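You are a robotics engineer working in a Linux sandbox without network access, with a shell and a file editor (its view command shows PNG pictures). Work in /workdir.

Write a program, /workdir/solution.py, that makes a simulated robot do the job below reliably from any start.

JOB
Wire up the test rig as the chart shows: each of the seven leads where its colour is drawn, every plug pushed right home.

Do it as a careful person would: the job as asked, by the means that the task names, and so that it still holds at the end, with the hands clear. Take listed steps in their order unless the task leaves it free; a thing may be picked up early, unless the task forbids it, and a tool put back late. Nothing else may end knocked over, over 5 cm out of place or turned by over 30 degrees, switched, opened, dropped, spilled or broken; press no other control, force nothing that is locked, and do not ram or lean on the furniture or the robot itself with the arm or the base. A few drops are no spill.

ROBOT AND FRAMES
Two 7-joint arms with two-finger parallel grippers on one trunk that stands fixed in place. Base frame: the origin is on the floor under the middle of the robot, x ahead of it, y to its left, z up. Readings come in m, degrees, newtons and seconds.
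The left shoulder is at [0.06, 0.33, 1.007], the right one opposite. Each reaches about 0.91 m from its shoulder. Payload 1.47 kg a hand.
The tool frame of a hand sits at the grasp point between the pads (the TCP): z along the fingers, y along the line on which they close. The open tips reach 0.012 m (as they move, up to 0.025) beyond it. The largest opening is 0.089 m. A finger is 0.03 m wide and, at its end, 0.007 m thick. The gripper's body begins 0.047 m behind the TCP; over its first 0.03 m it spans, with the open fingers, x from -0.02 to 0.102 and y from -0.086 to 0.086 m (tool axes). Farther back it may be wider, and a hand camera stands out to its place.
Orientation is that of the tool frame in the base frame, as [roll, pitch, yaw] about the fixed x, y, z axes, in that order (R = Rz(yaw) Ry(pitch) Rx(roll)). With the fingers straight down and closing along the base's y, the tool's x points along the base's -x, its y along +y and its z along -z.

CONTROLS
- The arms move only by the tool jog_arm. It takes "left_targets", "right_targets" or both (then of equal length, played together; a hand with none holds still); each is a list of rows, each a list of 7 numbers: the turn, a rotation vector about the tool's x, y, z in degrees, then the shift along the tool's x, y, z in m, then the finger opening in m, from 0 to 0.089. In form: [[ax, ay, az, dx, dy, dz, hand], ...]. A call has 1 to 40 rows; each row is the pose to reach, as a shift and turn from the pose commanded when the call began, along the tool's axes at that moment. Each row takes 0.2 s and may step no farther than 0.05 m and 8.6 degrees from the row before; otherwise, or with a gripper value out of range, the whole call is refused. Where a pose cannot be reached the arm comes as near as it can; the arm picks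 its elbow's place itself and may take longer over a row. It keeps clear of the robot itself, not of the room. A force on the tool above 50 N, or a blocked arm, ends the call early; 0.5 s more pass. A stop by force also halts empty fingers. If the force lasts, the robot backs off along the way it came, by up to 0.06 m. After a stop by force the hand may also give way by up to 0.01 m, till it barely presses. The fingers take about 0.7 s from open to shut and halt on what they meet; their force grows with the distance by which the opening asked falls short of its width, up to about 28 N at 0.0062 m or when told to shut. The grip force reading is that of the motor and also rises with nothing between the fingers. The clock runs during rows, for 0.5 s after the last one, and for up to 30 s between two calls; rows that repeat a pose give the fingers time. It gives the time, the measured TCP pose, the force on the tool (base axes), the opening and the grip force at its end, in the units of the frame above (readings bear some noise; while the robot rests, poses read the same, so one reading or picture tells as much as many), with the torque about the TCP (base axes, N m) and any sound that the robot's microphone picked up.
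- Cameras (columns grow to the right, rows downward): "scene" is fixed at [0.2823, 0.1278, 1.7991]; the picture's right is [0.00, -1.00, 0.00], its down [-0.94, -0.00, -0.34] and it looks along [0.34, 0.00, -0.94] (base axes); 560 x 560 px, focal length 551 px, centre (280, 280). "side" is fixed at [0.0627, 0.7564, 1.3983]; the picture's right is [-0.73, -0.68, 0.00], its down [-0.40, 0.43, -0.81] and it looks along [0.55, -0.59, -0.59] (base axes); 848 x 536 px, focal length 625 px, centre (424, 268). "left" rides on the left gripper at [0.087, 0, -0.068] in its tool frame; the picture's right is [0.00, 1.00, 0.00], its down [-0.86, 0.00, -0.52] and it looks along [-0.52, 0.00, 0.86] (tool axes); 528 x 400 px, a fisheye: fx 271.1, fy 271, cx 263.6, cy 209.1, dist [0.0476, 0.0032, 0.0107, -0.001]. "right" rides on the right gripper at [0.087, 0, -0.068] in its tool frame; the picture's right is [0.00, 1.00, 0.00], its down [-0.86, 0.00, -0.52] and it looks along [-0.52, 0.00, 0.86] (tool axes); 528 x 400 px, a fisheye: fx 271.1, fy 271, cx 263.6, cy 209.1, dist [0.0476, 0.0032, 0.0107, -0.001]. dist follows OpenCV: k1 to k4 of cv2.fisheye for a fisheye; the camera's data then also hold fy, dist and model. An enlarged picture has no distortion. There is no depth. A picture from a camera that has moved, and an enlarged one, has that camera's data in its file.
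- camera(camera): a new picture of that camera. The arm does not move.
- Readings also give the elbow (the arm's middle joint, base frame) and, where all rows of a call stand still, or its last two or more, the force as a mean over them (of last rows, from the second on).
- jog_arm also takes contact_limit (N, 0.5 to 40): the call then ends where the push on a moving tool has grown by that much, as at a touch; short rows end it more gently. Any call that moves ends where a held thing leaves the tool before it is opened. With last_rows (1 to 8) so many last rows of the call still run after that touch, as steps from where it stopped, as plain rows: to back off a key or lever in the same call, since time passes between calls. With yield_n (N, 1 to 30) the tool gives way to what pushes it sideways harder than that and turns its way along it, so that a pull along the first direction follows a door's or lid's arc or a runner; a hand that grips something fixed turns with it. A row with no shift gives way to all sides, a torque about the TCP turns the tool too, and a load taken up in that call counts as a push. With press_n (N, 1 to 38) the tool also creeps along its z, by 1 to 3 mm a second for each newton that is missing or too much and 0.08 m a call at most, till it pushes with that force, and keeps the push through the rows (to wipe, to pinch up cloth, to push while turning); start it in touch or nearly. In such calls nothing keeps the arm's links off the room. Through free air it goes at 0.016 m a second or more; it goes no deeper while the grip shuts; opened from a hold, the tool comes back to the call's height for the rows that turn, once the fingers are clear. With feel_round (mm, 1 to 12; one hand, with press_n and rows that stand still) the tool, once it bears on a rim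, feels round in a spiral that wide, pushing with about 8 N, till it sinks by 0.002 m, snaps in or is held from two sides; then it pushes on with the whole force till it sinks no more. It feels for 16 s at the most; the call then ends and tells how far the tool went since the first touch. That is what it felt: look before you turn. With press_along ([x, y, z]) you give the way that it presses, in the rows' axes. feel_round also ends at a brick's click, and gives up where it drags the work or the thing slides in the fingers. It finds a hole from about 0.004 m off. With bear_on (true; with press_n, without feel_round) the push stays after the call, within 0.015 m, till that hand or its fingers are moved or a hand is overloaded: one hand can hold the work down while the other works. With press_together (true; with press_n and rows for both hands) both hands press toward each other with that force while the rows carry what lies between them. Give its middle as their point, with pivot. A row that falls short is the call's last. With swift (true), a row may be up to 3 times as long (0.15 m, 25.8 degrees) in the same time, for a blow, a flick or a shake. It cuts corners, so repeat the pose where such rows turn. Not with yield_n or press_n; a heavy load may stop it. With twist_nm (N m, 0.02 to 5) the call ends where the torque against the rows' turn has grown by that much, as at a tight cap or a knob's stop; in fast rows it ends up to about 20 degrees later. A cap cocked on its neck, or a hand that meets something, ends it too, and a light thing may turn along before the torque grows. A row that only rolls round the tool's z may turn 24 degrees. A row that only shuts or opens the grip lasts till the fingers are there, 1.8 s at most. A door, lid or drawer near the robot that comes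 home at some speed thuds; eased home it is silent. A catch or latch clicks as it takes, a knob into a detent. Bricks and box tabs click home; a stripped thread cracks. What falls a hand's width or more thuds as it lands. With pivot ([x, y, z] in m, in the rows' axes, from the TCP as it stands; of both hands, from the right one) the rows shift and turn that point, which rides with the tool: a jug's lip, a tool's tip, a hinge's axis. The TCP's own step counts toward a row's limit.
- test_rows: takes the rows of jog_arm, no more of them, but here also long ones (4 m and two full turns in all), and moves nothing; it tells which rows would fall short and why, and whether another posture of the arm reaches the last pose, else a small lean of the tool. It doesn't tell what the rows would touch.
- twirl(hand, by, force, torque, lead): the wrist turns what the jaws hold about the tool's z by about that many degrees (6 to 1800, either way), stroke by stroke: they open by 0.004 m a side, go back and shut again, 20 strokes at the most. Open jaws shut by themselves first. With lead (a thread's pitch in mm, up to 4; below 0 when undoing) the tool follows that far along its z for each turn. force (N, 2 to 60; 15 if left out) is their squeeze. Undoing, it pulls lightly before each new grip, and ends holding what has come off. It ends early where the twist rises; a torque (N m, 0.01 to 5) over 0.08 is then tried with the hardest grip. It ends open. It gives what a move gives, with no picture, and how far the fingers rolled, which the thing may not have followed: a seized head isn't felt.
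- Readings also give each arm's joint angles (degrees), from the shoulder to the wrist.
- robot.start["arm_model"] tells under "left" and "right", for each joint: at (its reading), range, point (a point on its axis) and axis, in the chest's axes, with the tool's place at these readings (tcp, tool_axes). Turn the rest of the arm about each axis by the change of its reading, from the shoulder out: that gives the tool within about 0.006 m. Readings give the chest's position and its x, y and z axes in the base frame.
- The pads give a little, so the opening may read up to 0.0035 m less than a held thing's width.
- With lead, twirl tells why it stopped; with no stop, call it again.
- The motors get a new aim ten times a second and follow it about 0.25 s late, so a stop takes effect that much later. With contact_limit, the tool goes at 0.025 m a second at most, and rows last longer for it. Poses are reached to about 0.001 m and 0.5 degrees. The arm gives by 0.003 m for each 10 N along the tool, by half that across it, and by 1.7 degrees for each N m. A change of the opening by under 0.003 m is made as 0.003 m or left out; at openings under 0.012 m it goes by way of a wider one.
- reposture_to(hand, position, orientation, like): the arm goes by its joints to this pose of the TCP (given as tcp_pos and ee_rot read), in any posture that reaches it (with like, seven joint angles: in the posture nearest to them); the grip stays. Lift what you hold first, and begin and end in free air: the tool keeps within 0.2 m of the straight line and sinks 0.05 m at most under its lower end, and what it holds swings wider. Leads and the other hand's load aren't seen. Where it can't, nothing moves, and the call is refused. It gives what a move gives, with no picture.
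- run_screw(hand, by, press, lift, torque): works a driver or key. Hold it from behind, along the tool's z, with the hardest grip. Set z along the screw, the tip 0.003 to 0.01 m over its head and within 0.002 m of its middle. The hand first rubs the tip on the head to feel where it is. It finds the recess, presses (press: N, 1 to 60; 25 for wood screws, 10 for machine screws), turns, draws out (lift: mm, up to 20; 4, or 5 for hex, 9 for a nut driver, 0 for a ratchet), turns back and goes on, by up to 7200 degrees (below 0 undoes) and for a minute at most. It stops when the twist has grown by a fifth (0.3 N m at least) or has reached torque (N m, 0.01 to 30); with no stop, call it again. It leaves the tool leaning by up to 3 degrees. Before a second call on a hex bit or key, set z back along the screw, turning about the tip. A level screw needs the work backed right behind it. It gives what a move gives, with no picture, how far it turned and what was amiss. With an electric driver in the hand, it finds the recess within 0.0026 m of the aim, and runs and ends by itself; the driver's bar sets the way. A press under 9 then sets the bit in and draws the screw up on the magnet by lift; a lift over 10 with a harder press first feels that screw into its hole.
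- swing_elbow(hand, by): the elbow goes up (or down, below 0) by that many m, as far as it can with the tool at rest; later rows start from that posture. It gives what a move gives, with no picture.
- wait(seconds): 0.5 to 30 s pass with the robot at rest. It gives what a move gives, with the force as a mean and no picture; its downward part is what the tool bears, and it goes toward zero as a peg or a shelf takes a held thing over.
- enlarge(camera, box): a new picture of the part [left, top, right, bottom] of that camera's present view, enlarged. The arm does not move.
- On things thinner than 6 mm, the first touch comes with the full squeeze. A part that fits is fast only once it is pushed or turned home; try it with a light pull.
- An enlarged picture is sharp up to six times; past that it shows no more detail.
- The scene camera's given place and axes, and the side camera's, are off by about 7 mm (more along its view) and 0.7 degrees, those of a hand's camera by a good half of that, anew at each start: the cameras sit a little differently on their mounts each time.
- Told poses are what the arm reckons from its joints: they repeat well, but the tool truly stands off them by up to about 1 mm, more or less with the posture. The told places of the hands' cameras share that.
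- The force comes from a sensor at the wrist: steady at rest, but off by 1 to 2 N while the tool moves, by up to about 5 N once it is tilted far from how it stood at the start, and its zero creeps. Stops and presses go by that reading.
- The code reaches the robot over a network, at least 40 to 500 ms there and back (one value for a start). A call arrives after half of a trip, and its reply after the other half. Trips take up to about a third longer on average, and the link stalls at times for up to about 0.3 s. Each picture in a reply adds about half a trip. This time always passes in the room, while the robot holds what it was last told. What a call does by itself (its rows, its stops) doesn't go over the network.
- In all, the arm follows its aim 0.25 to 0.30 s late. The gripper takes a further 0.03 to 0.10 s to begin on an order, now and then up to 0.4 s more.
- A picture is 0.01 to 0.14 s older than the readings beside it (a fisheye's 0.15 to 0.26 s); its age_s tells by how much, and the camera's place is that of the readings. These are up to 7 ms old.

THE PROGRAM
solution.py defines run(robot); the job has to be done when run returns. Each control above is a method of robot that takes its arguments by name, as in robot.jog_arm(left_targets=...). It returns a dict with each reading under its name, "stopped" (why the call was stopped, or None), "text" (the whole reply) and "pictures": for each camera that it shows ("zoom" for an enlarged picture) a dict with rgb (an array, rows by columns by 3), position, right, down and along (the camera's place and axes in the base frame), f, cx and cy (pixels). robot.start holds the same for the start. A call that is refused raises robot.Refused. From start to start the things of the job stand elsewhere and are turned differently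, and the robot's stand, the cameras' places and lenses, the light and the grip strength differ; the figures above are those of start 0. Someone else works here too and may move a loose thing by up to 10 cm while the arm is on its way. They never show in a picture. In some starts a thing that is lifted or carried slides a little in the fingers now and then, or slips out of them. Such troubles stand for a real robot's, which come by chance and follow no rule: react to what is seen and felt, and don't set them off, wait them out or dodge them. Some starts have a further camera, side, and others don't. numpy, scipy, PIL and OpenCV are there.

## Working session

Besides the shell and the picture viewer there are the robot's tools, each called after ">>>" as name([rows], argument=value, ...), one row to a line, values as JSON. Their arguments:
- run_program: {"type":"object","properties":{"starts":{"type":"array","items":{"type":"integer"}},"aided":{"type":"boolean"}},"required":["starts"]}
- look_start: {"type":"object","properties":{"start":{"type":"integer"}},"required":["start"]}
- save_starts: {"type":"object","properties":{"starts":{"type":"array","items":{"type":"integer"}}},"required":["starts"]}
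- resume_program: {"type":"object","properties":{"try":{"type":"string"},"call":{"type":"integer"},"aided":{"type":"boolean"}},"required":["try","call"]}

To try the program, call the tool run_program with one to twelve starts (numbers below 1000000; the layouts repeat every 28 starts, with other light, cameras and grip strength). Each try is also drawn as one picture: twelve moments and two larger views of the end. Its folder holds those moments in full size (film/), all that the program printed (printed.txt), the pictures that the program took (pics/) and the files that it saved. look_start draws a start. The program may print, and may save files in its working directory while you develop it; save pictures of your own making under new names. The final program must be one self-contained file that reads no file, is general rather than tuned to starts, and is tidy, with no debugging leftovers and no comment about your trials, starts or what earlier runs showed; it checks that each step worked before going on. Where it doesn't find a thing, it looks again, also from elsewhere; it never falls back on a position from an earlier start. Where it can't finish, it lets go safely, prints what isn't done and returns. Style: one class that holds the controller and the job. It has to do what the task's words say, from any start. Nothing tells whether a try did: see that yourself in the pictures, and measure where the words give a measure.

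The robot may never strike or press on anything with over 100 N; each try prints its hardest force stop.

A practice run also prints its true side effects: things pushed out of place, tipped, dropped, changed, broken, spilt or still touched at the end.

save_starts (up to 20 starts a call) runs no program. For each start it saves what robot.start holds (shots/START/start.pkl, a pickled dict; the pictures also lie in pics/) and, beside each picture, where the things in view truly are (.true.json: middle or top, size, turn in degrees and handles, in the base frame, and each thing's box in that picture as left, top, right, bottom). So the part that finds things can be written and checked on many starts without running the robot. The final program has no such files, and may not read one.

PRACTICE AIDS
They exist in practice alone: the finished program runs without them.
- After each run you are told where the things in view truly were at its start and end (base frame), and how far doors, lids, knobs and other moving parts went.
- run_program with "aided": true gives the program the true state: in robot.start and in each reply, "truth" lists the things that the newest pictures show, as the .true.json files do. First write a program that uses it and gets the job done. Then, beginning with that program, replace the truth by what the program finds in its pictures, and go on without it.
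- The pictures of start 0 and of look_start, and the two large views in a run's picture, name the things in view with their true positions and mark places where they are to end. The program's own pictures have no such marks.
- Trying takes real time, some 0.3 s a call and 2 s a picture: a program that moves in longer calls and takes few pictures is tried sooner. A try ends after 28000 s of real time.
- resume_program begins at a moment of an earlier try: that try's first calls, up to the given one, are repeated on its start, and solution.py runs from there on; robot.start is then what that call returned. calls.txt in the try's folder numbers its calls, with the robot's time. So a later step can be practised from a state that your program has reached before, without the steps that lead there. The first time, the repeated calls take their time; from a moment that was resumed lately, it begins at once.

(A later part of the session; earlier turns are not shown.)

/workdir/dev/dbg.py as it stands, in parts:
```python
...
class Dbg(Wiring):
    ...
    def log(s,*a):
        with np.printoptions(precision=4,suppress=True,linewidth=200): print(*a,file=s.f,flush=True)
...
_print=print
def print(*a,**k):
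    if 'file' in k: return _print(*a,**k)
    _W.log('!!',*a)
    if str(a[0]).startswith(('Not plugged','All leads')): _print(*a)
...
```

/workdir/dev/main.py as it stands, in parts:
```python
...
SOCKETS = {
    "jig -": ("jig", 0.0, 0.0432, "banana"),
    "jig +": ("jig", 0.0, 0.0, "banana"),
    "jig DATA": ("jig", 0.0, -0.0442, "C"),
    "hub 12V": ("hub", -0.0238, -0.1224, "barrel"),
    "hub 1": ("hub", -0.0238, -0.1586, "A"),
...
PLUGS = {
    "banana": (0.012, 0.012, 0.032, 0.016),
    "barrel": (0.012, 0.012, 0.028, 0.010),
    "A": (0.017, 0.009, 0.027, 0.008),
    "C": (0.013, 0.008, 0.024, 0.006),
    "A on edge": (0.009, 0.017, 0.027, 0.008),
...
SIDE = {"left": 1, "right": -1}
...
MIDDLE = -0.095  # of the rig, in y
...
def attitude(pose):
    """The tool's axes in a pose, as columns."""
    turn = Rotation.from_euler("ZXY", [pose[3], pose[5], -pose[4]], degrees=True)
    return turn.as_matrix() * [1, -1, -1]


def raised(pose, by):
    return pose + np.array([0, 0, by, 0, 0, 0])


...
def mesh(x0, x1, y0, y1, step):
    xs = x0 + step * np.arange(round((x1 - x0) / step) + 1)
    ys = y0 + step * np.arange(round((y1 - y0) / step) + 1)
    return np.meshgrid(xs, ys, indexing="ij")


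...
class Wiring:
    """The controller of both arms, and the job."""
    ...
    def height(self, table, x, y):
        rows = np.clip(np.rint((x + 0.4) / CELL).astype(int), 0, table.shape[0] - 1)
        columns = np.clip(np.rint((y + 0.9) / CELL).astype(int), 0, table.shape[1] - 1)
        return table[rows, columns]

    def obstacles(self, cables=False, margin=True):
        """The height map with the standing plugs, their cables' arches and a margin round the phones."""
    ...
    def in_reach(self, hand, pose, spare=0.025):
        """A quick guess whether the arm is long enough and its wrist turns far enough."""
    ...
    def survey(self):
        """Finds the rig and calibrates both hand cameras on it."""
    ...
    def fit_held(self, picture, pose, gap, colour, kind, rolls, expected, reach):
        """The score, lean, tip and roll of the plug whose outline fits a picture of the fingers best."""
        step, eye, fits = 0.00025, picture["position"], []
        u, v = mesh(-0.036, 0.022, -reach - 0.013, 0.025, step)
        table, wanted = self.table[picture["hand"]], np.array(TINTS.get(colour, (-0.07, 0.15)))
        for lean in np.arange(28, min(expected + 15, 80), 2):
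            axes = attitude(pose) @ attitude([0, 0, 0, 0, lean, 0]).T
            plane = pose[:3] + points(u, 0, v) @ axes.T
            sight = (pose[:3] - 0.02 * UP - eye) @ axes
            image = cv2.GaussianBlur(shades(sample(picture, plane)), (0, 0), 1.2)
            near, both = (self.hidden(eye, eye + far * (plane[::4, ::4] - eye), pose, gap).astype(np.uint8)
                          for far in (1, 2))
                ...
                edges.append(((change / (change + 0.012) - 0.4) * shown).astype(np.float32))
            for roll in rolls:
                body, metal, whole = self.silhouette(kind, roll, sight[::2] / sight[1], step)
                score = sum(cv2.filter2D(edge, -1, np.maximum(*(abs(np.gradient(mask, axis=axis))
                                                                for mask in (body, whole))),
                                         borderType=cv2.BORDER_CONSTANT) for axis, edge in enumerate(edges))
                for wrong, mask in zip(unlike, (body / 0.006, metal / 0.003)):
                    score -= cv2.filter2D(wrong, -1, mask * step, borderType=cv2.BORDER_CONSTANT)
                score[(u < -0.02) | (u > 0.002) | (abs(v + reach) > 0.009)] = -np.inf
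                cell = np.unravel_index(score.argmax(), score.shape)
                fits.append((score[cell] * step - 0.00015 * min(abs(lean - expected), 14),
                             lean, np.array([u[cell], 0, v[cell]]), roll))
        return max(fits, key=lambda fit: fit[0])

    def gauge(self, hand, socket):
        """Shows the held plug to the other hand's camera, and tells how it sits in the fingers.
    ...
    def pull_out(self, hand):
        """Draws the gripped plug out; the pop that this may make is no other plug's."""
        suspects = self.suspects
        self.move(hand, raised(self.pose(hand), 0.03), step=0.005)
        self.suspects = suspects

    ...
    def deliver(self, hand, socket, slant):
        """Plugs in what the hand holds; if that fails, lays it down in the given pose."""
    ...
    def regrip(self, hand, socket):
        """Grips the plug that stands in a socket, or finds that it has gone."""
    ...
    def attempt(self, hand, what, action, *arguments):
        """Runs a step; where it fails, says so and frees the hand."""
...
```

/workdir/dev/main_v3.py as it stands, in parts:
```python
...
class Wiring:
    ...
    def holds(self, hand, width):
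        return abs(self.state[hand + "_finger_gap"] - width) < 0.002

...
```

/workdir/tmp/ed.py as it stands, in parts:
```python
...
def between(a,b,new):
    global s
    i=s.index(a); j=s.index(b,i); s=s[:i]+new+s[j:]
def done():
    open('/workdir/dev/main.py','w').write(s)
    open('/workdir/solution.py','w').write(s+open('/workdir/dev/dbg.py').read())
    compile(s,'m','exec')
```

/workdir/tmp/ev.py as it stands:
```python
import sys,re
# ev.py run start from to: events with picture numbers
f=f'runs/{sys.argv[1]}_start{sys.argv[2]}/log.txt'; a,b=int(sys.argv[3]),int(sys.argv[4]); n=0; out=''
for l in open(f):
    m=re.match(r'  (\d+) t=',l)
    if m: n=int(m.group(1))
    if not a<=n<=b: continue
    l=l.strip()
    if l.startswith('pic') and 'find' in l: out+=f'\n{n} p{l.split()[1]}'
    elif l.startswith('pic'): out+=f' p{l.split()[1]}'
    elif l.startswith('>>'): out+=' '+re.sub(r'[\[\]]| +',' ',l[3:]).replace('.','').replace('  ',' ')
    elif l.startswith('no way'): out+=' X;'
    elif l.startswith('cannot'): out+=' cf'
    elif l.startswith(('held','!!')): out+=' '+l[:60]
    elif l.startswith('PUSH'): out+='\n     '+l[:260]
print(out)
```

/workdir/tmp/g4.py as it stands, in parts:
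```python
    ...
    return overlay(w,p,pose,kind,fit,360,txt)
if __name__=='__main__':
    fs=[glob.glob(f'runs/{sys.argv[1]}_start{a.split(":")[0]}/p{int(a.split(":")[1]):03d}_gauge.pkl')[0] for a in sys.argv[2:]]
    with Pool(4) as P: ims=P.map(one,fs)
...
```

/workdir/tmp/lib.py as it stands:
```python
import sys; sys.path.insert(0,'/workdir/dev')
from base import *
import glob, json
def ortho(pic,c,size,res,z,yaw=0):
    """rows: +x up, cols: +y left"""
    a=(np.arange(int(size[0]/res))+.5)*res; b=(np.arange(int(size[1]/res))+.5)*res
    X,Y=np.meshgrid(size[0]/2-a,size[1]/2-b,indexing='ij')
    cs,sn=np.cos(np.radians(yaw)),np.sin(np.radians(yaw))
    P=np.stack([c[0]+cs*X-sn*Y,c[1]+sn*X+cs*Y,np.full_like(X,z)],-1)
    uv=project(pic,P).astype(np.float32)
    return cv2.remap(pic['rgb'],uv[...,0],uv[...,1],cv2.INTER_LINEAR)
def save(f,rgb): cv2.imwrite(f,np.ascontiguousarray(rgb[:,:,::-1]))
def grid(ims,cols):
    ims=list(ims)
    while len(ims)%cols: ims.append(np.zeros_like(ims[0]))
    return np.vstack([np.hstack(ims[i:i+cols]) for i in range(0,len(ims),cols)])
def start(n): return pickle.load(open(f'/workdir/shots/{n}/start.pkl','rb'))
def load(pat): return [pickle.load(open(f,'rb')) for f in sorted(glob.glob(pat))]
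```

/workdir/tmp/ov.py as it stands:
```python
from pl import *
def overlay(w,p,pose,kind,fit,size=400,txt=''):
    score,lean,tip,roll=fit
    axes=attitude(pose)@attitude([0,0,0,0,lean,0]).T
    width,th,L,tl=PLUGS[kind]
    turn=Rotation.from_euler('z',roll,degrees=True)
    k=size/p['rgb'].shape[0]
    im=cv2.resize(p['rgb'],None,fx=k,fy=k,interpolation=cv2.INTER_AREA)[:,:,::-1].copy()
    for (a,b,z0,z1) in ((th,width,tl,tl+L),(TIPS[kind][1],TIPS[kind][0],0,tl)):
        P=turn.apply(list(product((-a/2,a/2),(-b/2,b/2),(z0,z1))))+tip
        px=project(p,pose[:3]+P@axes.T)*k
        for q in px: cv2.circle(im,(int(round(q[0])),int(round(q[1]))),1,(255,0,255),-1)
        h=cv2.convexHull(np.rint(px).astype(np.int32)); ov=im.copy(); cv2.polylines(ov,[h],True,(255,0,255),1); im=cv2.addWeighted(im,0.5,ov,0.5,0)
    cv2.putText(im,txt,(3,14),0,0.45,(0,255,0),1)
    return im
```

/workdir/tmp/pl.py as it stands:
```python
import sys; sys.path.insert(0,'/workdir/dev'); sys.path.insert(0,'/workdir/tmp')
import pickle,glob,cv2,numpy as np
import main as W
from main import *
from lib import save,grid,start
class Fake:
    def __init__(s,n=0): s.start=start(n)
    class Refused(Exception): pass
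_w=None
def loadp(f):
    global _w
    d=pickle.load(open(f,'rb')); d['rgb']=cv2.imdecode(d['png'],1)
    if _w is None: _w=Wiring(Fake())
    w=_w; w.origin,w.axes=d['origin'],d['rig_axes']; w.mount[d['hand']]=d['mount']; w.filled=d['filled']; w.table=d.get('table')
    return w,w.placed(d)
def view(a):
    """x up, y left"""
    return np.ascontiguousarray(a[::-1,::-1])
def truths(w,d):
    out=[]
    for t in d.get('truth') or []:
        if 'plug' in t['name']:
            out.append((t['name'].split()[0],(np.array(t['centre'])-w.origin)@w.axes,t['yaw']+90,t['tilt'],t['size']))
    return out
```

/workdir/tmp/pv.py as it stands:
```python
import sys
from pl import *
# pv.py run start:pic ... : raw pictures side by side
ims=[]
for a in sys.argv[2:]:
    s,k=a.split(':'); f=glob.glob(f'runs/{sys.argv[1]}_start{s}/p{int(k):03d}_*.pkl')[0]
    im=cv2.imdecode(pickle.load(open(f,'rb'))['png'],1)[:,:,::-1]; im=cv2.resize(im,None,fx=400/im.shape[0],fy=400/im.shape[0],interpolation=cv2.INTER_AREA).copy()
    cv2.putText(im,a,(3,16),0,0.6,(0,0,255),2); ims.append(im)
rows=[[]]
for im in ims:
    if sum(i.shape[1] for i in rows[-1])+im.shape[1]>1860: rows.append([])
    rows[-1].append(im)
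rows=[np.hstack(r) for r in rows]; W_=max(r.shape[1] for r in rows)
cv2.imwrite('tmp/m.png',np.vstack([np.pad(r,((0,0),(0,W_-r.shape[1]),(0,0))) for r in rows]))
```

```bash
cd /workdir && python tmp/ev.py 048 77 288 800 | cut -c1-260; python tmp/ev.py 048 77 1030 1100 | cut -c1-260
```

```text
 cf
294 p34 p35 take C  20 -324 0 60 X; shift C  20 -324 0 60
311 p36 p37 take C  -76 -387 0 52 p38 held 20 lean 70/68 tip -3.2 -34.3 roll 0
     PUSH jig DATA L70 FAIL (-0.6,-0.1)-0.5:6 -0.4:10 -0.2:12 | (-3.4,-0.7)0.6:7 1.0:10 2.1:13 3.0:15 3.4:17 (-6.2,-1.1)4.4:20 | -0.4:3 2.5:4 3.8:4 4.5:6 6.3:7 7.0:11 8.1:13 8.1:17 (5.1,1.4)8.0:20 | miss [0.  0.1] !! white to jig DATA: the plug has slipped
359 p39 p40 p41
368 p42 p43 p44
377 p45 p46 p47
386 p48 p49 lay_anew hub 1 p50 held 15 lean 62/60 tip -11.2 -42.0 roll 0
     PUSH hub 1 L62 OK (-1.2,-0.3)2.7:6 3.2:8 4.5:10 5.2:13 (-2.0,-0.8)9.1:9* 9.0:15 | miss [ 0.  -0.3] cf
420 p51 p52 take C  6 -440 0 28 X; shift C  6 -440 0 28
437 p53 p54 take C  -46 -372 0 76 p55 held 8 lean 76/75 tip -4.5 -34.2 roll 0 !! white to jig DATA: the plug is not held well
457 p56 p57 take C  -50 -372 0 88 p58 held 7 lean 68/68 tip -9.0 -39.1 roll -32 !! white to jig DATA: the plug is not held well
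493 p59 p60 nudge C  -52 -372 0 88
507 p61 p62 take C  -56 -374 0 96 p63 held 10 lean 72/68 tip -16.7 -25.6 roll 90 !! white to jig DATA: the plug is not held well
535 p64 p65 take C on edge  -55 -364 0 100 X; nudge C on edge  -55 -364 0 100
549 p66 p67 take C on edge  -91 -366 0 104 X; shift C on edge  -91 -366 0 104
566 p68 p69 take C  5 -431 0 116 p70 held 9 lean 76/75 tip -17.0 -26.7 roll 90 !! white to jig DATA: the plug is not held well
594 p71 p72 take C  4 -420 0 112 X; shift C  4 -420 0 112 lay_anew hub 1 p73 held 13 lean 62/60 tip -12.2 -42.5 roll 0
     PUSH hub 1 L62 OK (-1.4,-0.1)3.7:6 3.8:9 5.0:10 5.6:15 5.9:17 (-1.7,-0.6)10.1:14* | miss [ 0.  -0.1] cf
636 p74 p75 take C on edge  -1 -451 0 8 X; nudge C on edge  -1 -451 0 8
650 p76 p77 take C on edge  -28 -454 0 8 X; nudge C on edge  -28 -454 0 8
664 p78 p79 take C on edge  -52 -452 0 0 X; shift C on edge  -52 -452 0 0
681 p80 p81 take C on edge  -70 -422 0 348 X; shift C on edge  -70 -422 0 348
698 p82 p83 take C on edge  -55 -348 0 312 X; nudge C on edge  -55 -348 0 312
712 p84 p85 take C on edge  -77 -323 0 312 X; nudge C on edge  -77 -323 0 312
726 p86 p87 take C on edge -108 -312 0 312 X; shift C on edge -108 -312 0 312
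743 p88 p89 take C on edge  -44 -349 0 308 X; shift C on edge  -44 -349 0 308
760 p90 p91 take C on edge  -73 -344 0 304 X; nudge C on edge  -73 -344 0 304 lay_anew hub 1 p92 held 16 lean 62/60 tip -11.7 -42.7 roll 0
     PUSH hub 1 L62 OK (-0.9,0.1)2.6:6 3.0:9 4.3:10 5.1:14 5.4:16 (-1.6,-0.5)9.4:14* | miss [0.  0.1] cf
799 p93

     PUSH hub 12V L68 OK (-0.9,-0.6)1.3:6 1.6:7 2.8:9 3.4:11 4.0:14 (-1.3,-0.4)8.0:10* 8.0:17 | miss [ 0.  -0.6]
1044 p119 p120 shift C on edge  16 -382 0 308
```

```bash
cd /workdir && python tmp/pv.py 048 77:54 77:55 77:57 77:58 77:62 77:63 77:69 77:70 77:75 77:79 77:81 77:83 77:87 77:89 77:91 77:120
```

```text
(no output)
```

View /workdir/tmp/m.png

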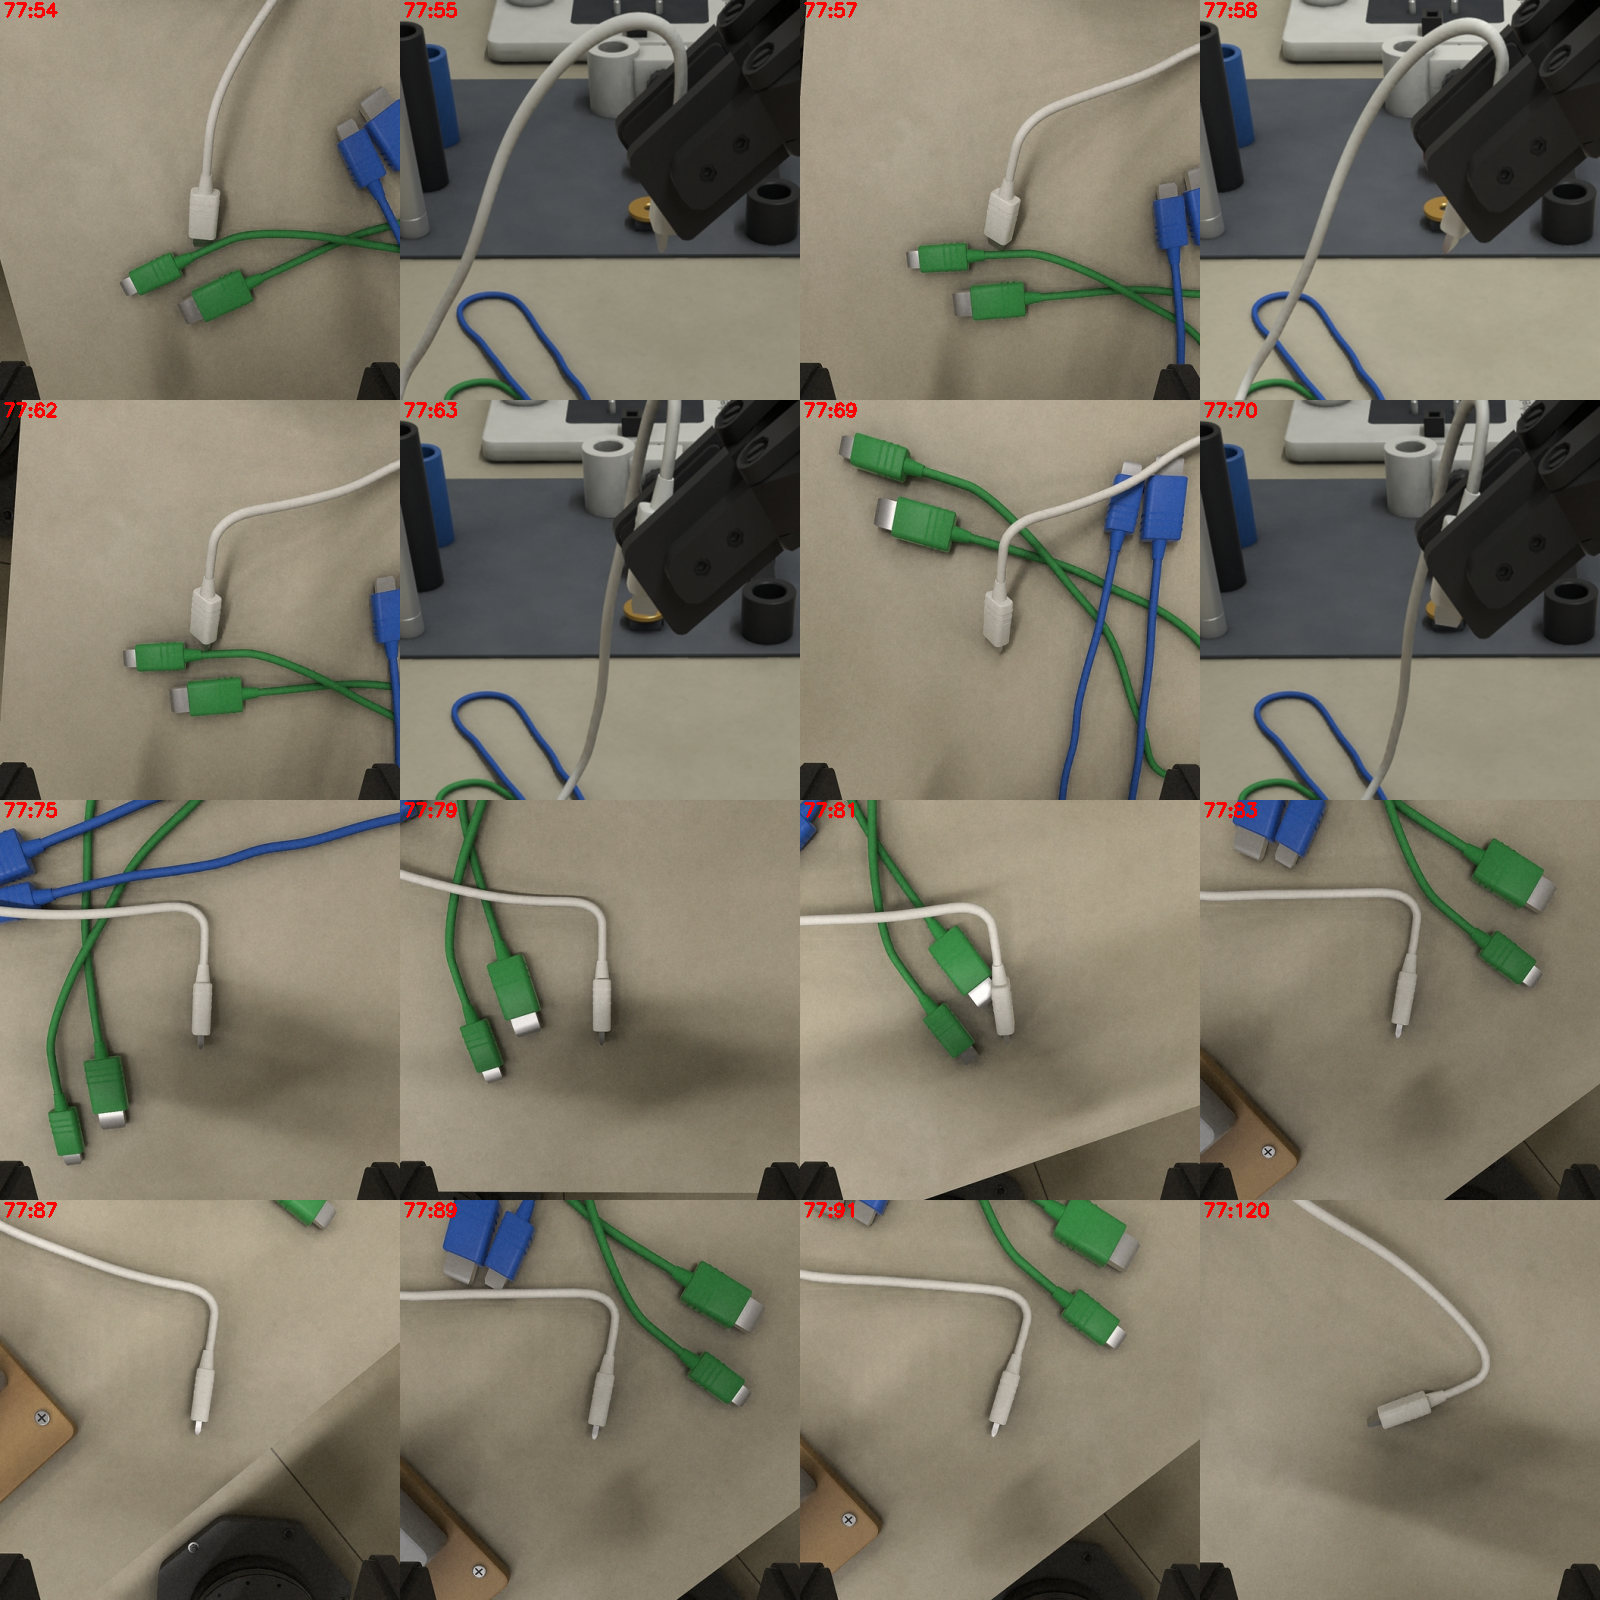

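```bash
cd /workdir && cat > tmp/t1.py <<'EOF'
from pl import *
w=Wiring(Fake(21))
st=pickle.load(open(sorted(glob.glob('runs/048_start77/state_06*.pkl'))[1],'rb')); w.__dict__.update(st)
print(w.origin,list(w.filled))
allf={n:None for n in SOCKETS}
for label,filled in (('now',w.filled),('all',allf)):
  for socket in ('jig DATA','hub 1','hub 2','hub 3','pink phone','purple phone'):
    w.filled={k:v for k,v in filled.items() if k!=socket}
    kind=SOCKETS[socket][3]; width,th,L,tl=PLUGS[kind]
    table,outline=w.obstacles(margin=False),w.outline(th)
    out=[]
    for yaw in (90,-90):
      for slant in (30,22,15):
        behind=0.03*np.cos(np.radians(slant))+0.002
        tip=[-width/2,0,-behind-tl]
        toe=w.sockets[socket]-Rotation.from_euler("ZY",[yaw,0],degrees=True).apply(tip)
        pose=np.array([*toe,yaw,90-slant,0])
        P=outline@attitude(raised(pose,-0.4*tl)).T+raised(pose,-0.4*tl)[:3]
        c=P[:,2]-w.height(table,P[:,0],P[:,1]); i=c.argmin()
        out.append(f"{yaw}/{slant}: r{int(w.in_reach('right',pose,0.015))} c{c[i]*1e3:.1f}@{np.round(P[i,:2]*1e3).astype(int)}")
    print(label,socket,' | '.join(out))
EOF
cd tmp && python t1.py 2>&1 | tail -20 || true; cd ..; PYTHONPATH=tmp python tmp/t1.py
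```

```text
Traceback (most recent call last):
  File "/workdir/tmp/t1.py", line 3, in <module>
    st=pickle.load(open(sorted(glob.glob('runs/048_start77/state_06*.pkl'))[1],'rb')); w.__dict__.update(st)
                        ~~~~~~~~~~~~~~~~~~~~~~~~~~~~~~~~~~~~~~~~~~~~~~~~~~~^^^
IndexError: list index out of rangeTraceback (most recent call last):
  File "/workdir/tmp/t1.py", line 1, in <module>
    from pl import *
  File "/workdir/tmp/pl.py", line 2, in <module>
    import pickle,glob,cv2,numpy as np
ModuleNotFoundError: No module named 'cv2'
```

```bash
cd /workdir && python tmp/t1.py
```

```text
[0.5666 0.0834 0.7498] ['supply +', 'meter A', 'supply -', 'jig -', 'jig +', 'meter COM', 'hub 1']
now jig DATA 90/30: r1 c-22.6@[ -20 -165] | 90/22: r1 c-38.4@[ -20 -162] | 90/15: r1 c-52.3@[ -20 -158] | -90/30: r0 c-21.9@[-4 -5] | -90/22: r0 c-26.3@[-4 -7] | -90/15: r0 c-31.8@[ 0 43]
now hub 1 90/30: r1 c6.8@[ -19 -165] | 90/22: r1 c6.8@[ -19 -161] | 90/15: r1 c6.8@[ -19 -158] | -90/30: r0 c-3.4@[-4 -3] | -90/22: r0 c-24.5@[-4 -3] | -90/15: r0 c-43.2@[-4 -6]
now hub 2 90/30: r1 c6.8@[ -19 -200] | 90/22: r1 c6.8@[ -19 -196] | 90/15: r1 c6.8@[ -19 -193] | -90/30: r0 c-26.5@[ -28 -167] | -90/22: r0 c-25.1@[ -28 -158] | -90/15: r0 c-29.1@[ -28 -161]
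now hub 3 90/30: r1 c6.8@[ -19 -235] | 90/22: r1 c6.8@[ -19 -232] | 90/15: r1 c6.8@[ -19 -228] | -90/30: r0 c-15.2@[ -24 -152] | -90/22: r0 c-25.1@[ -24 -154] | -90/15: r0 c-34.1@[ -24 -156]
now pink phone 90/30: r1 c5.6@[ 116 -197] | 90/22: r1 c5.6@[ 116 -193] | 90/15: r1 c5.6@[ 116 -190] | -90/30: r0 c5.6@[ 108 -180] | -90/22: r0 c5.6@[ 108 -184] | -90/15: r0 c5.6@[ 108 -187]
now purple phone 90/30: r1 c5.6@[ 189 -217] | 90/22: r1 c5.6@[ 189 -213] | 90/15: r1 c5.6@[ 189 -210] | -90/30: r0 c5.6@[ 189 -200] | -90/22: r0 c5.6@[ 189 -204] | -90/15: r0 c5.6@[ 189 -207]
all jig DATA 90/30: r1 c-22.6@[ -20 -165] | 90/22: r1 c-38.4@[ -20 -162] | 90/15: r1 c-52.3@[ -20 -158] | -90/30: r0 c-21.9@[-4 -5] | -90/22: r0 c-26.3@[-4 -7] | -90/15: r0 c-31.8@[ 0 43]
all hub 1 90/30: r1 c-26.5@[ -19 -185] | 90/22: r1 c-25.1@[ -24 -234] | 90/15: r1 c-34.1@[ -24 -231] | -90/30: r0 c-26.5@[ -28 -132] | -90/22: r0 c-40.2@[ -4 -42] | -90/15: r0 c-54.1@[ -4 -47]
all hub 2 90/30: r1 c-26.5@[ -19 -220] | 90/22: r1 c-25.1@[ -19 -229] | 90/15: r1 c-29.1@[ -19 -227] | -90/30: r0 c-26.5@[ -28 -167] | -90/22: r0 c-29.7@[ -4 -51] | -90/15: r0 c-46.8@[ -4 -55]
all hub 3 90/30: r1 c6.8@[ -19 -235] | 90/22: r1 c6.8@[ -19 -232] | 90/15: r1 c6.8@[ -19 -228] | -90/30: r0 c-26.5@[ -28 -202] | -90/22: r0 c-38.7@[ -24 -113] | -90/15: r0 c-52.6@[ -24 -117]
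all pink phone 90/30: r1 c5.6@[ 116 -197] | 90/22: r1 c5.6@[ 116 -193] | 90/15: r1 c5.6@[ 116 -190] | -90/30: r0 c5.6@[ 108 -180] | -90/22: r0 c5.6@[ 108 -184] | -90/15: r0 c5.6@[ 108 -187]
all purple phone 90/30: r1 c5.6@[ 189 -217] | 90/22: r1 c5.6@[ 189 -213] | 90/15: r1 c5.6@[ 189 -210] | -90/30: r0 c5.6@[ 189 -200] | -90/22: r0 c5.6@[ 189 -204] | -90/15: r0 c5.6@[ 189 -207]
```

```bash
cd /workdir && cat > tmp/g5.py <<'EOF'
import sys
from ov import *
from multiprocessing import Pool
import main, inspect, textwrap
src=textwrap.dedent(inspect.getsource(Wiring.fit_held)).replace('return max(fits, key=lambda fit: fit[0])','return fits')
src=src.replace('mesh(-0.036,','mesh(-0.046,').replace('u < -0.02)','u < -0.03)')
exec(src,main.__dict__); 
def one(f):
    w,p=loadp(f); pose,gap,kind,rolls,expected,reach=pickle.load(open(f[:-3]+"arg","rb"))
    fits=main.fit_held(w,p,pose,gap,p["job"][0],kind,rolls,expected,reach)
    print(f[14:-10],' '.join(f"{l:.0f}:{s*1e3:.0f}({t[0]*1e3:.0f},{t[2]*1e3:.0f})" for s,l,t,r in fits[::2*len(rolls)]))
    fit=max(fits,key=lambda f:f[0])
    sc,lean,tip,roll=fit
    txt=f"{f[14:-10].replace('/p',':')} s{sc*1e3:.0f} l{lean:.0f}/{expected:.0f} {tip[0]*1e3:.1f} {tip[2]*1e3:.1f}/{reach*1e3:.0f}"
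    return overlay(w,p,pose,kind,fit,360,txt)
if __name__=='__main__':
    fs=[glob.glob(f'runs/{sys.argv[1]}_start{a.split(":")[0]}/p{int(a.split(":")[1]):03d}_gauge.pkl')[0] for a in sys.argv[2:]]
    with Pool(4) as P: ims=P.map(one,fs)
    while len(ims)%5: ims.append(ims[0]*0)
    cv2.imwrite('/workdir/tmp/m.png',np.vstack([np.hstack(ims[i:i+5]) for i in range(0,len(ims),5)]))
EOF
python tmp/g5.py 048 78:48 78:49 78:55 78:57 78:60 77:38 77:55 77:58 77:63 77:70; grep -h "  held" runs/04[678]_start*/log.txt | awk '{print $2}' | sort -n | uniq -c | tr '\n' ' '
```

```text
78/p048 28:-3(-27,-28) 32:5(-24,-28) 36:11(-22,-28) 40:12(-20,-29) 44:11(-18,-30) 48:10(-17,-31) 52:13(-15,-32) 56:12(-14,-33) 60:14(-11,-33) 64:14(-10,-34) 68:16(-10,-35) 72:17(-10,-36) 76:17(-8,-37)
77/p055 28:5(-27,-27) 32:5(-25,-28) 36:5(-22,-27) 40:6(-20,-27) 44:6(-18,-28) 48:5(-16,-29) 52:5(-15,-30) 56:3(-13,-31) 60:4(-11,-29) 64:5(-10,-37) 68:7(-8,-41) 72:7(-6,-40) 76:8(-4,-34)
78/p049 28:-2(-27,-28) 32:5(-24,-28) 36:11(-22,-28) 40:12(-20,-29) 44:11(-19,-30) 48:10(-17,-31) 52:13(-16,-32) 56:11(-14,-33) 60:15(-11,-33) 64:16(-11,-35) 68:17(-11,-36) 72:16(-10,-37) 76:14(-8,-38)
77/p058 28:7(-24,-27) 32:6(-23,-29) 36:5(-22,-30) 40:4(-21,-30) 44:3(-19,-31) 48:3(-17,-32) 52:3(-16,-33) 56:2(-14,-34) 60:4(-13,-38) 64:4(-12,-39) 68:6(-9,-40) 72:6(-8,-41) 76:6(-5,-41)
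78/p057 28:-14(-30,-31) 32:-5(-28,-29) 36:5(-26,-29) 40:7(-23,-29) 44:7(-22,-29) 48:8(-20,-31) 52:8(-18,-31) 56:9(-16,-32) 60:13(-14,-33) 64:12(-14,-34) 68:13(-11,-35) 72:17(-10,-36) 76:19(-8,-37)
77/p038 28:5(-22,-27) 32:5(-19,-27) 36:7(-18,-28) 40:8(-16,-29) 44:8(-14,-31) 48:7(-13,-32) 52:9(-8,-29) 56:10(-8,-30) 60:12(-8,-34) 64:13(-4,-34) 68:19(-4,-34) 72:16(-3,-35) 76:10(-2,-38)
77/p070 28:-3(-26,-27) 32:-1(-29,-27) 36:-2(-27,-27) 40:-1(-26,-28) 44:2(-24,-27) 48:3(-12,-27) 52:5(-11,-28) 56:6(-11,-28) 60:4(-10,-29) 64:8(-8,-27) 68:8(-7,-27) 72:7(-16,-27) 76:9(-17,-27)
78/p055 28:-16(-30,-29) 32:-6(-28,-29) 36:3(-26,-29) 40:7(-23,-29) 44:7(-21,-29) 48:8(-20,-30) 52:7(-18,-31) 56:8(-16,-31) 60:11(-14,-32) 64:11(-13,-34) 68:12(-13,-35) 72:12(-10,-36) 76:15(-8,-36)
78/p060 28:-2(-26,-26) 32:1(-24,-26) 36:2(-23,-26) 40:1(-21,-26) 44:1(-20,-29) 48:2(-17,-26) 52:3(-17,-26) 56:5(-14,-29) 60:6(-30,-26) 64:6(-29,-26) 68:6(-30,-29) 72:6(-10,-36)
77/p063 28:-1(-29,-26) 32:-1(-30,-27) 36:-2(-8,-26) 40:2(-8,-26) 44:1(-23,-26) 48:1(-22,-28) 52:1(-11,-27) 56:2(-10,-28) 60:7(-10,-26) 64:8(-8,-26) 68:7(-8,-27) 72:10(-17,-26) 76:9(-17,-26)
      1 6       1 7       2 8       2 9       1 10       3 11       1 12       6 13       4 14      15 15       3 16       7 17      11 18      17 19      27 20      28 21      30 22      41 23      26 24      27 25      25 26      20 27      21 28      20 29      17 30      25 31      25 32      27 33      26 34      20 35      15 36      17 37      16 38       8 39       7 40       5 41       4 42       2 43       2 46 
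```

View /workdir/tmp/m.png

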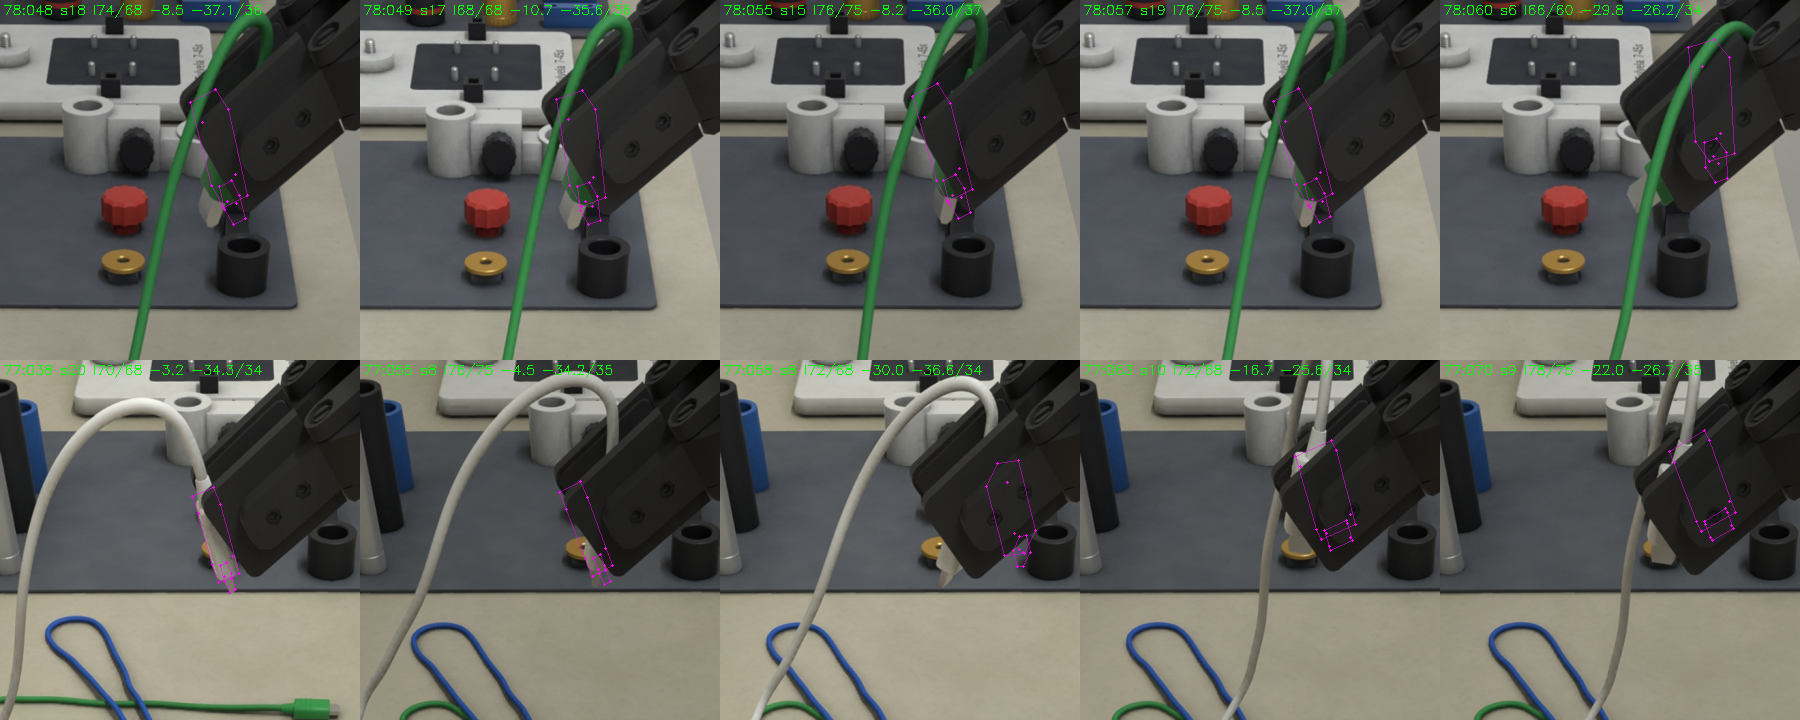

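```bash
cd /workdir && cp dev/main.py dev/main_v9b.py && cat > tmp/e51.py <<'EOF'
import sys
sys.path.insert(0,'tmp'); from ed import rep, between, done
rep('''            above = np.minimum(0.08, 0.11 - distance) if cables else np.where(distance < 0.011, 0.045, -1)
''','''            body = 0.045 if margin else PLUGS[SOCKETS[name][3]][2]
            above = np.select([distance < 0.006, distance < 0.011], [0.045, body], -1)
            if cables:
                above = np.minimum(0.08, 0.11 - distance)
''')
rep('''        """The height map with the standing plugs, their cables' arches and a margin round the phones."""''',
'''        """The height map with the standing plugs, their cables' arches and a margin round what is tall."""''')
rep('''        if kind == "banana" and tries % 4 == 2:
''','''        if roll:
            # A plug on edge goes in from the side, where the hand has to pass over other plugs.
            holds.append((36, 0.027))
        if kind == "banana" and tries % 4 == 2:
''')
rep('''    def gauge(self, hand, socket):''','''    def gauge(self, hand, socket, tries=0):''')
rep('''0.215, -12 * side, 55, 0])''','''0.215, (-12, -30)[tries % 2] * side, 55, 0])''')
rep('''        if self.pose(hand)[4] < 50 or np.linalg.norm((self.pose(hand) - pose)[:3]) > 0.01:''',
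'''        if (abs(self.pose(hand) - pose) > [0.007] * 3 + [5] * 3).any():''')
rep('''*self.gauge(hand, socket), tries, (0, 4, 8))''','''*self.gauge(hand, socket, tries), tries, (0, 4, 8))''')
rep('''        for _ in range(16):
            force, moved = self.force(hand) - zero, self.pose(hand)[:3] - start
            if force[2] > (19 if (engaged or moved[2] < -0.0007) and not self.snapped else 11.5):
''','''        firm = 24 if engaged and "phone" not in socket else 19
        for _ in range(16):
            force, moved = self.force(hand) - zero, self.pose(hand)[:3] - start
            if force[2] > (firm if (engaged or moved[2] < -0.0007) and not self.snapped else 11.5):
''')
rep('''        if home:
            self.filled[socket] = firm
''','''        if self.snapped and not home:
            # Where sweeping twice has changed nothing, it is the hand that leans on a cable.
            self.doubts[socket] += 1
            home = self.doubts[socket] > 2
        if home:
            self.filled[socket] = firm
''')
rep('''        self.suspects = set()  # sockets of''','''        self.doubts = Counter()  # how often a socket's plug snapped in without giving way
        self.suspects = set()  # sockets of''')
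rep('''CELL = 0.002
''','''PATIENCE = 3600  # seconds after which no new try is begun
CELL = 0.002
''')
rep('''        for _ in range(9):
            acted =''','''        for _ in range(9):
            if self.state["clock"] > PATIENCE:
                return
            acted =''')
done()
EOF
python tmp/e51.py; grep -n "def press_again" -A8 dev/main.py; sed -i 's/for slant in (30,22,15):/for slant in (36,30):/' tmp/t1.py; python tmp/t1.py; grep -n "AGAIN" runs/04*/log.txt | cut -c1-200 | head
```

```text
1291:    def press_again(self, hand, socket):
1292-        """Makes sure that a plug which may have been pulled loose is home."""
1293-        self.snapped = False
1294-        self.regrip(hand, socket)
1295-        self.bear_down(hand, socket, self.force(hand), engaged=True)
1296-        self.release(hand, self.filled[socket])
1297-
1298-    def lay_anew(self, hand, socket):
1299-        """Pulls a plug, lays the far end of its lead out on the table and plugs it in again."""
[0.5666 0.0834 0.7498] ['supply +', 'meter A', 'supply -', 'jig -', 'jig +', 'meter COM', 'hub 1']
now jig DATA 90/36: r1 c-3.4@[ -20 -160] | 90/30: r1 c-14.6@[ -20 -160] | -90/36: r0 c-18.8@[-4 -5] | -90/30: r0 c-16.1@[-4  5]
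now hub 1 90/36: r1 c6.8@[ -19 -168] | 90/30: r1 c6.8@[ -19 -165] | -90/36: r0 c6.8@[ -28 -149] | -90/30: r0 c-3.4@[-4 -3]
now hub 2 90/36: r1 c6.8@[ -19 -203] | 90/30: r1 c6.8@[ -19 -200] | -90/36: r0 c-17.6@[ -28 -156] | -90/30: r0 c-20.7@[ -28 -157]
now hub 3 90/36: r1 c6.8@[ -19 -238] | 90/30: r1 c6.8@[ -19 -235] | -90/36: r0 c1.7@[ -24 -160] | -90/30: r0 c-4.8@[ -24 -158]
now pink phone 90/36: r1 c5.6@[ 116 -200] | 90/30: r1 c5.6@[ 116 -197] | -90/36: r0 c5.6@[ 108 -177] | -90/30: r0 c5.6@[ 108 -180]
now purple phone 90/36: r1 c5.6@[ 189 -220] | 90/30: r1 c5.6@[ 189 -217] | -90/36: r0 c5.6@[ 189 -197] | -90/30: r0 c5.6@[ 189 -200]
all jig DATA 90/36: r1 c-7.7@[ -27 -122] | 90/30: r1 c-14.9@[ -27 -123] | -90/36: r0 c-18.8@[-4 -5] | -90/30: r0 c-16.1@[-4  5]
all hub 1 90/36: r1 c-17.6@[ -19 -196] | 90/30: r1 c-20.7@[ -19 -195] | -90/36: r0 c-17.6@[ -28 -121] | -90/30: r0 c-24.4@[ -4 -40]
all hub 2 90/36: r1 c-17.6@[ -19 -231] | 90/30: r1 c-20.7@[ -19 -230] | -90/36: r0 c-17.6@[ -28 -156] | -90/30: r0 c-20.7@[ -28 -157]
all hub 3 90/36: r1 c6.8@[ -19 -238] | 90/30: r1 c6.8@[ -19 -235] | -90/36: r0 c-17.6@[ -28 -191] | -90/30: r0 c-20.7@[ -28 -192]
all pink phone 90/36: r1 c5.6@[ 116 -200] | 90/30: r1 c5.6@[ 116 -197] | -90/36: r0 c5.6@[ 108 -177] | -90/30: r0 c5.6@[ 108 -180]
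all purple phone 90/36: r1 c5.6@[ 189 -220] | 90/30: r1 c5.6@[ 189 -217] | -90/36: r0 c5.6@[ 189 -197] | -90/30: r0 c5.6@[ 189 -200]
runs/046_start35/log.txt:417:  AGAIN -1.0:6 -1.3:9 -1.3:15 (-1.1,-0.1)-1.3:19 (-1.6,-0.1)-1.2:23 |
```

```bash
cd /workdir && cat > tmp/e52.py <<'EOF'
import sys
sys.path.insert(0,'tmp'); from ed import rep, between, done
between('    def obstacles(','    @staticmethod\n    def hand_boxes','''    def obstacles(self, cables=False, margin=True, plugs=0.045):
        """The height map with the standing plugs, their cables' arches and a margin round the phones."""
        x, y = self.cells
        table = self.padded if margin else self.solid
        for name in self.filled:
            place = self.sockets[name]
            distance = np.hypot(x - place[0], y - place[1])
            above = np.minimum(0.08, 0.11 - distance) if cables else np.where(distance < 0.011, plugs, -1)
            table = np.maximum(table, place[2] + above)
        return table

''')
rep('''        table, outline = self.obstacles(margin=False), self.outline(thickness if roll == 90 else width)
''','''        table = self.obstacles(margin=False, plugs=0.032 if roll == 90 else 0.045)
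        outline = self.outline(thickness if roll == 90 else width)
''')
done()
EOF
python tmp/e52.py; sed -i 's/w.obstacles(margin=False)/w.obstacles(margin=False,plugs=0.032)/; s/for yaw in (90,-90)/for yaw in (90,)/; s/for slant in (36,30)/for slant in (36,30,22)/; s/behind=0.03\*np.cos(np.radians(slant))+0.002/behind=max(0.03*np.cos(np.radians(slant))+0.002,0.027)/' tmp/t1.py; python tmp/t1.py
```

```text
[0.5666 0.0834 0.7498] ['supply +', 'meter A', 'supply -', 'jig -', 'jig +', 'meter COM', 'hub 1']
now jig DATA 90/36: r1 c2.8@[ -20 -166] | 90/30: r1 c-9.6@[ -20 -165] | 90/22: r1 c-25.4@[ -20 -162]
now hub 1 90/36: r1 c7.5@[ -19 -168] | 90/30: r1 c6.8@[ -19 -165] | 90/22: r1 c6.8@[ -19 -161]
now hub 2 90/36: r1 c7.5@[ -19 -203] | 90/30: r1 c6.8@[ -19 -200] | 90/22: r1 c6.8@[ -19 -196]
now hub 3 90/36: r1 c7.5@[ -19 -238] | 90/30: r1 c6.8@[ -19 -235] | 90/22: r1 c6.8@[ -19 -232]
now pink phone 90/36: r1 c6.3@[ 116 -200] | 90/30: r1 c5.6@[ 116 -197] | 90/22: r1 c5.6@[ 116 -193]
now purple phone 90/36: r1 c6.3@[ 189 -220] | 90/30: r1 c5.6@[ 189 -217] | 90/22: r1 c5.6@[ 189 -213]
all jig DATA 90/36: r1 c2.8@[ -20 -166] | 90/30: r1 c-9.6@[ -20 -165] | 90/22: r1 c-25.4@[ -20 -162]
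all hub 1 90/36: r1 c-10.8@[ -19 -187] | 90/30: r1 c-13.5@[ -19 -185] | 90/22: r1 c-12.1@[ -24 -234]
all hub 2 90/36: r1 c-10.8@[ -19 -222] | 90/30: r1 c-13.5@[ -19 -220] | 90/22: r1 c-12.1@[ -19 -229]
all hub 3 90/36: r1 c7.5@[ -19 -238] | 90/30: r1 c6.8@[ -19 -235] | 90/22: r1 c6.8@[ -19 -232]
all pink phone 90/36: r1 c6.3@[ 116 -200] | 90/30: r1 c5.6@[ 116 -197] | 90/22: r1 c5.6@[ 116 -193]
all purple phone 90/36: r1 c6.3@[ 189 -220] | 90/30: r1 c5.6@[ 189 -217] | 90/22: r1 c5.6@[ 189 -213]
```

```bash
cd /workdir && cat > tmp/test_edge.py <<'EOF'

CAP=700
class T(Dbg):
    def gauge(s,hand,socket,tries=0):
        if not tries:
            try: super().gauge(hand,socket,0)
            except RuntimeError as e: s.log('  first gauge',e)
            return super().gauge(hand,socket,1)
        return super().gauge(hand,socket,tries+1)
    def run(s):
        global SLANTS
        s.survey()
        SLANTS=(30,22,15)
        s.attempt('right','r',s.wire,('hub 1',))
        SLANTS=(36,36,30)
        s.attempt('right','r',s.wire,('jig DATA',))
        SLANTS=(30,22,15)
        if 'jig DATA' in s.filled:
            def again(hand):
                toe=s.sockets['jig DATA']+[0,0.0065,0.027]
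                s.filled['jig DATA']=np.array([*toe,90,54,0])
                s.log('>> side grip')
                s.regrip(hand,'jig DATA'); del s.filled['jig DATA']; s.pull_out(hand); s.hold=54,0.027
                s.deliver(hand,'jig DATA',np.array([-0.04, MIDDLE - 0.3, 0, 30, -30, 0]))
            s.attempt('right','again',again)
        for arm in SIDE: s.attempt(arm,'aside',s.rest)
        s.attempt('left','l',s.wire,('supply +',))
        _print(list(s.filled))
def run(robot):
    global _W
    _W=w=T(robot)
    try: w.run()
    except Exception: w.log(_tb.format_exc()); _print(_tb.format_exc()[-60:])
    w.log('END real',round(_time.time()-w.t0))
EOF
cat dev/main.py dev/dbg.py tmp/test_edge.py > solution.py; python -c "compile(open('solution.py').read(),'s','exec')"
```

```text
(no output)
```

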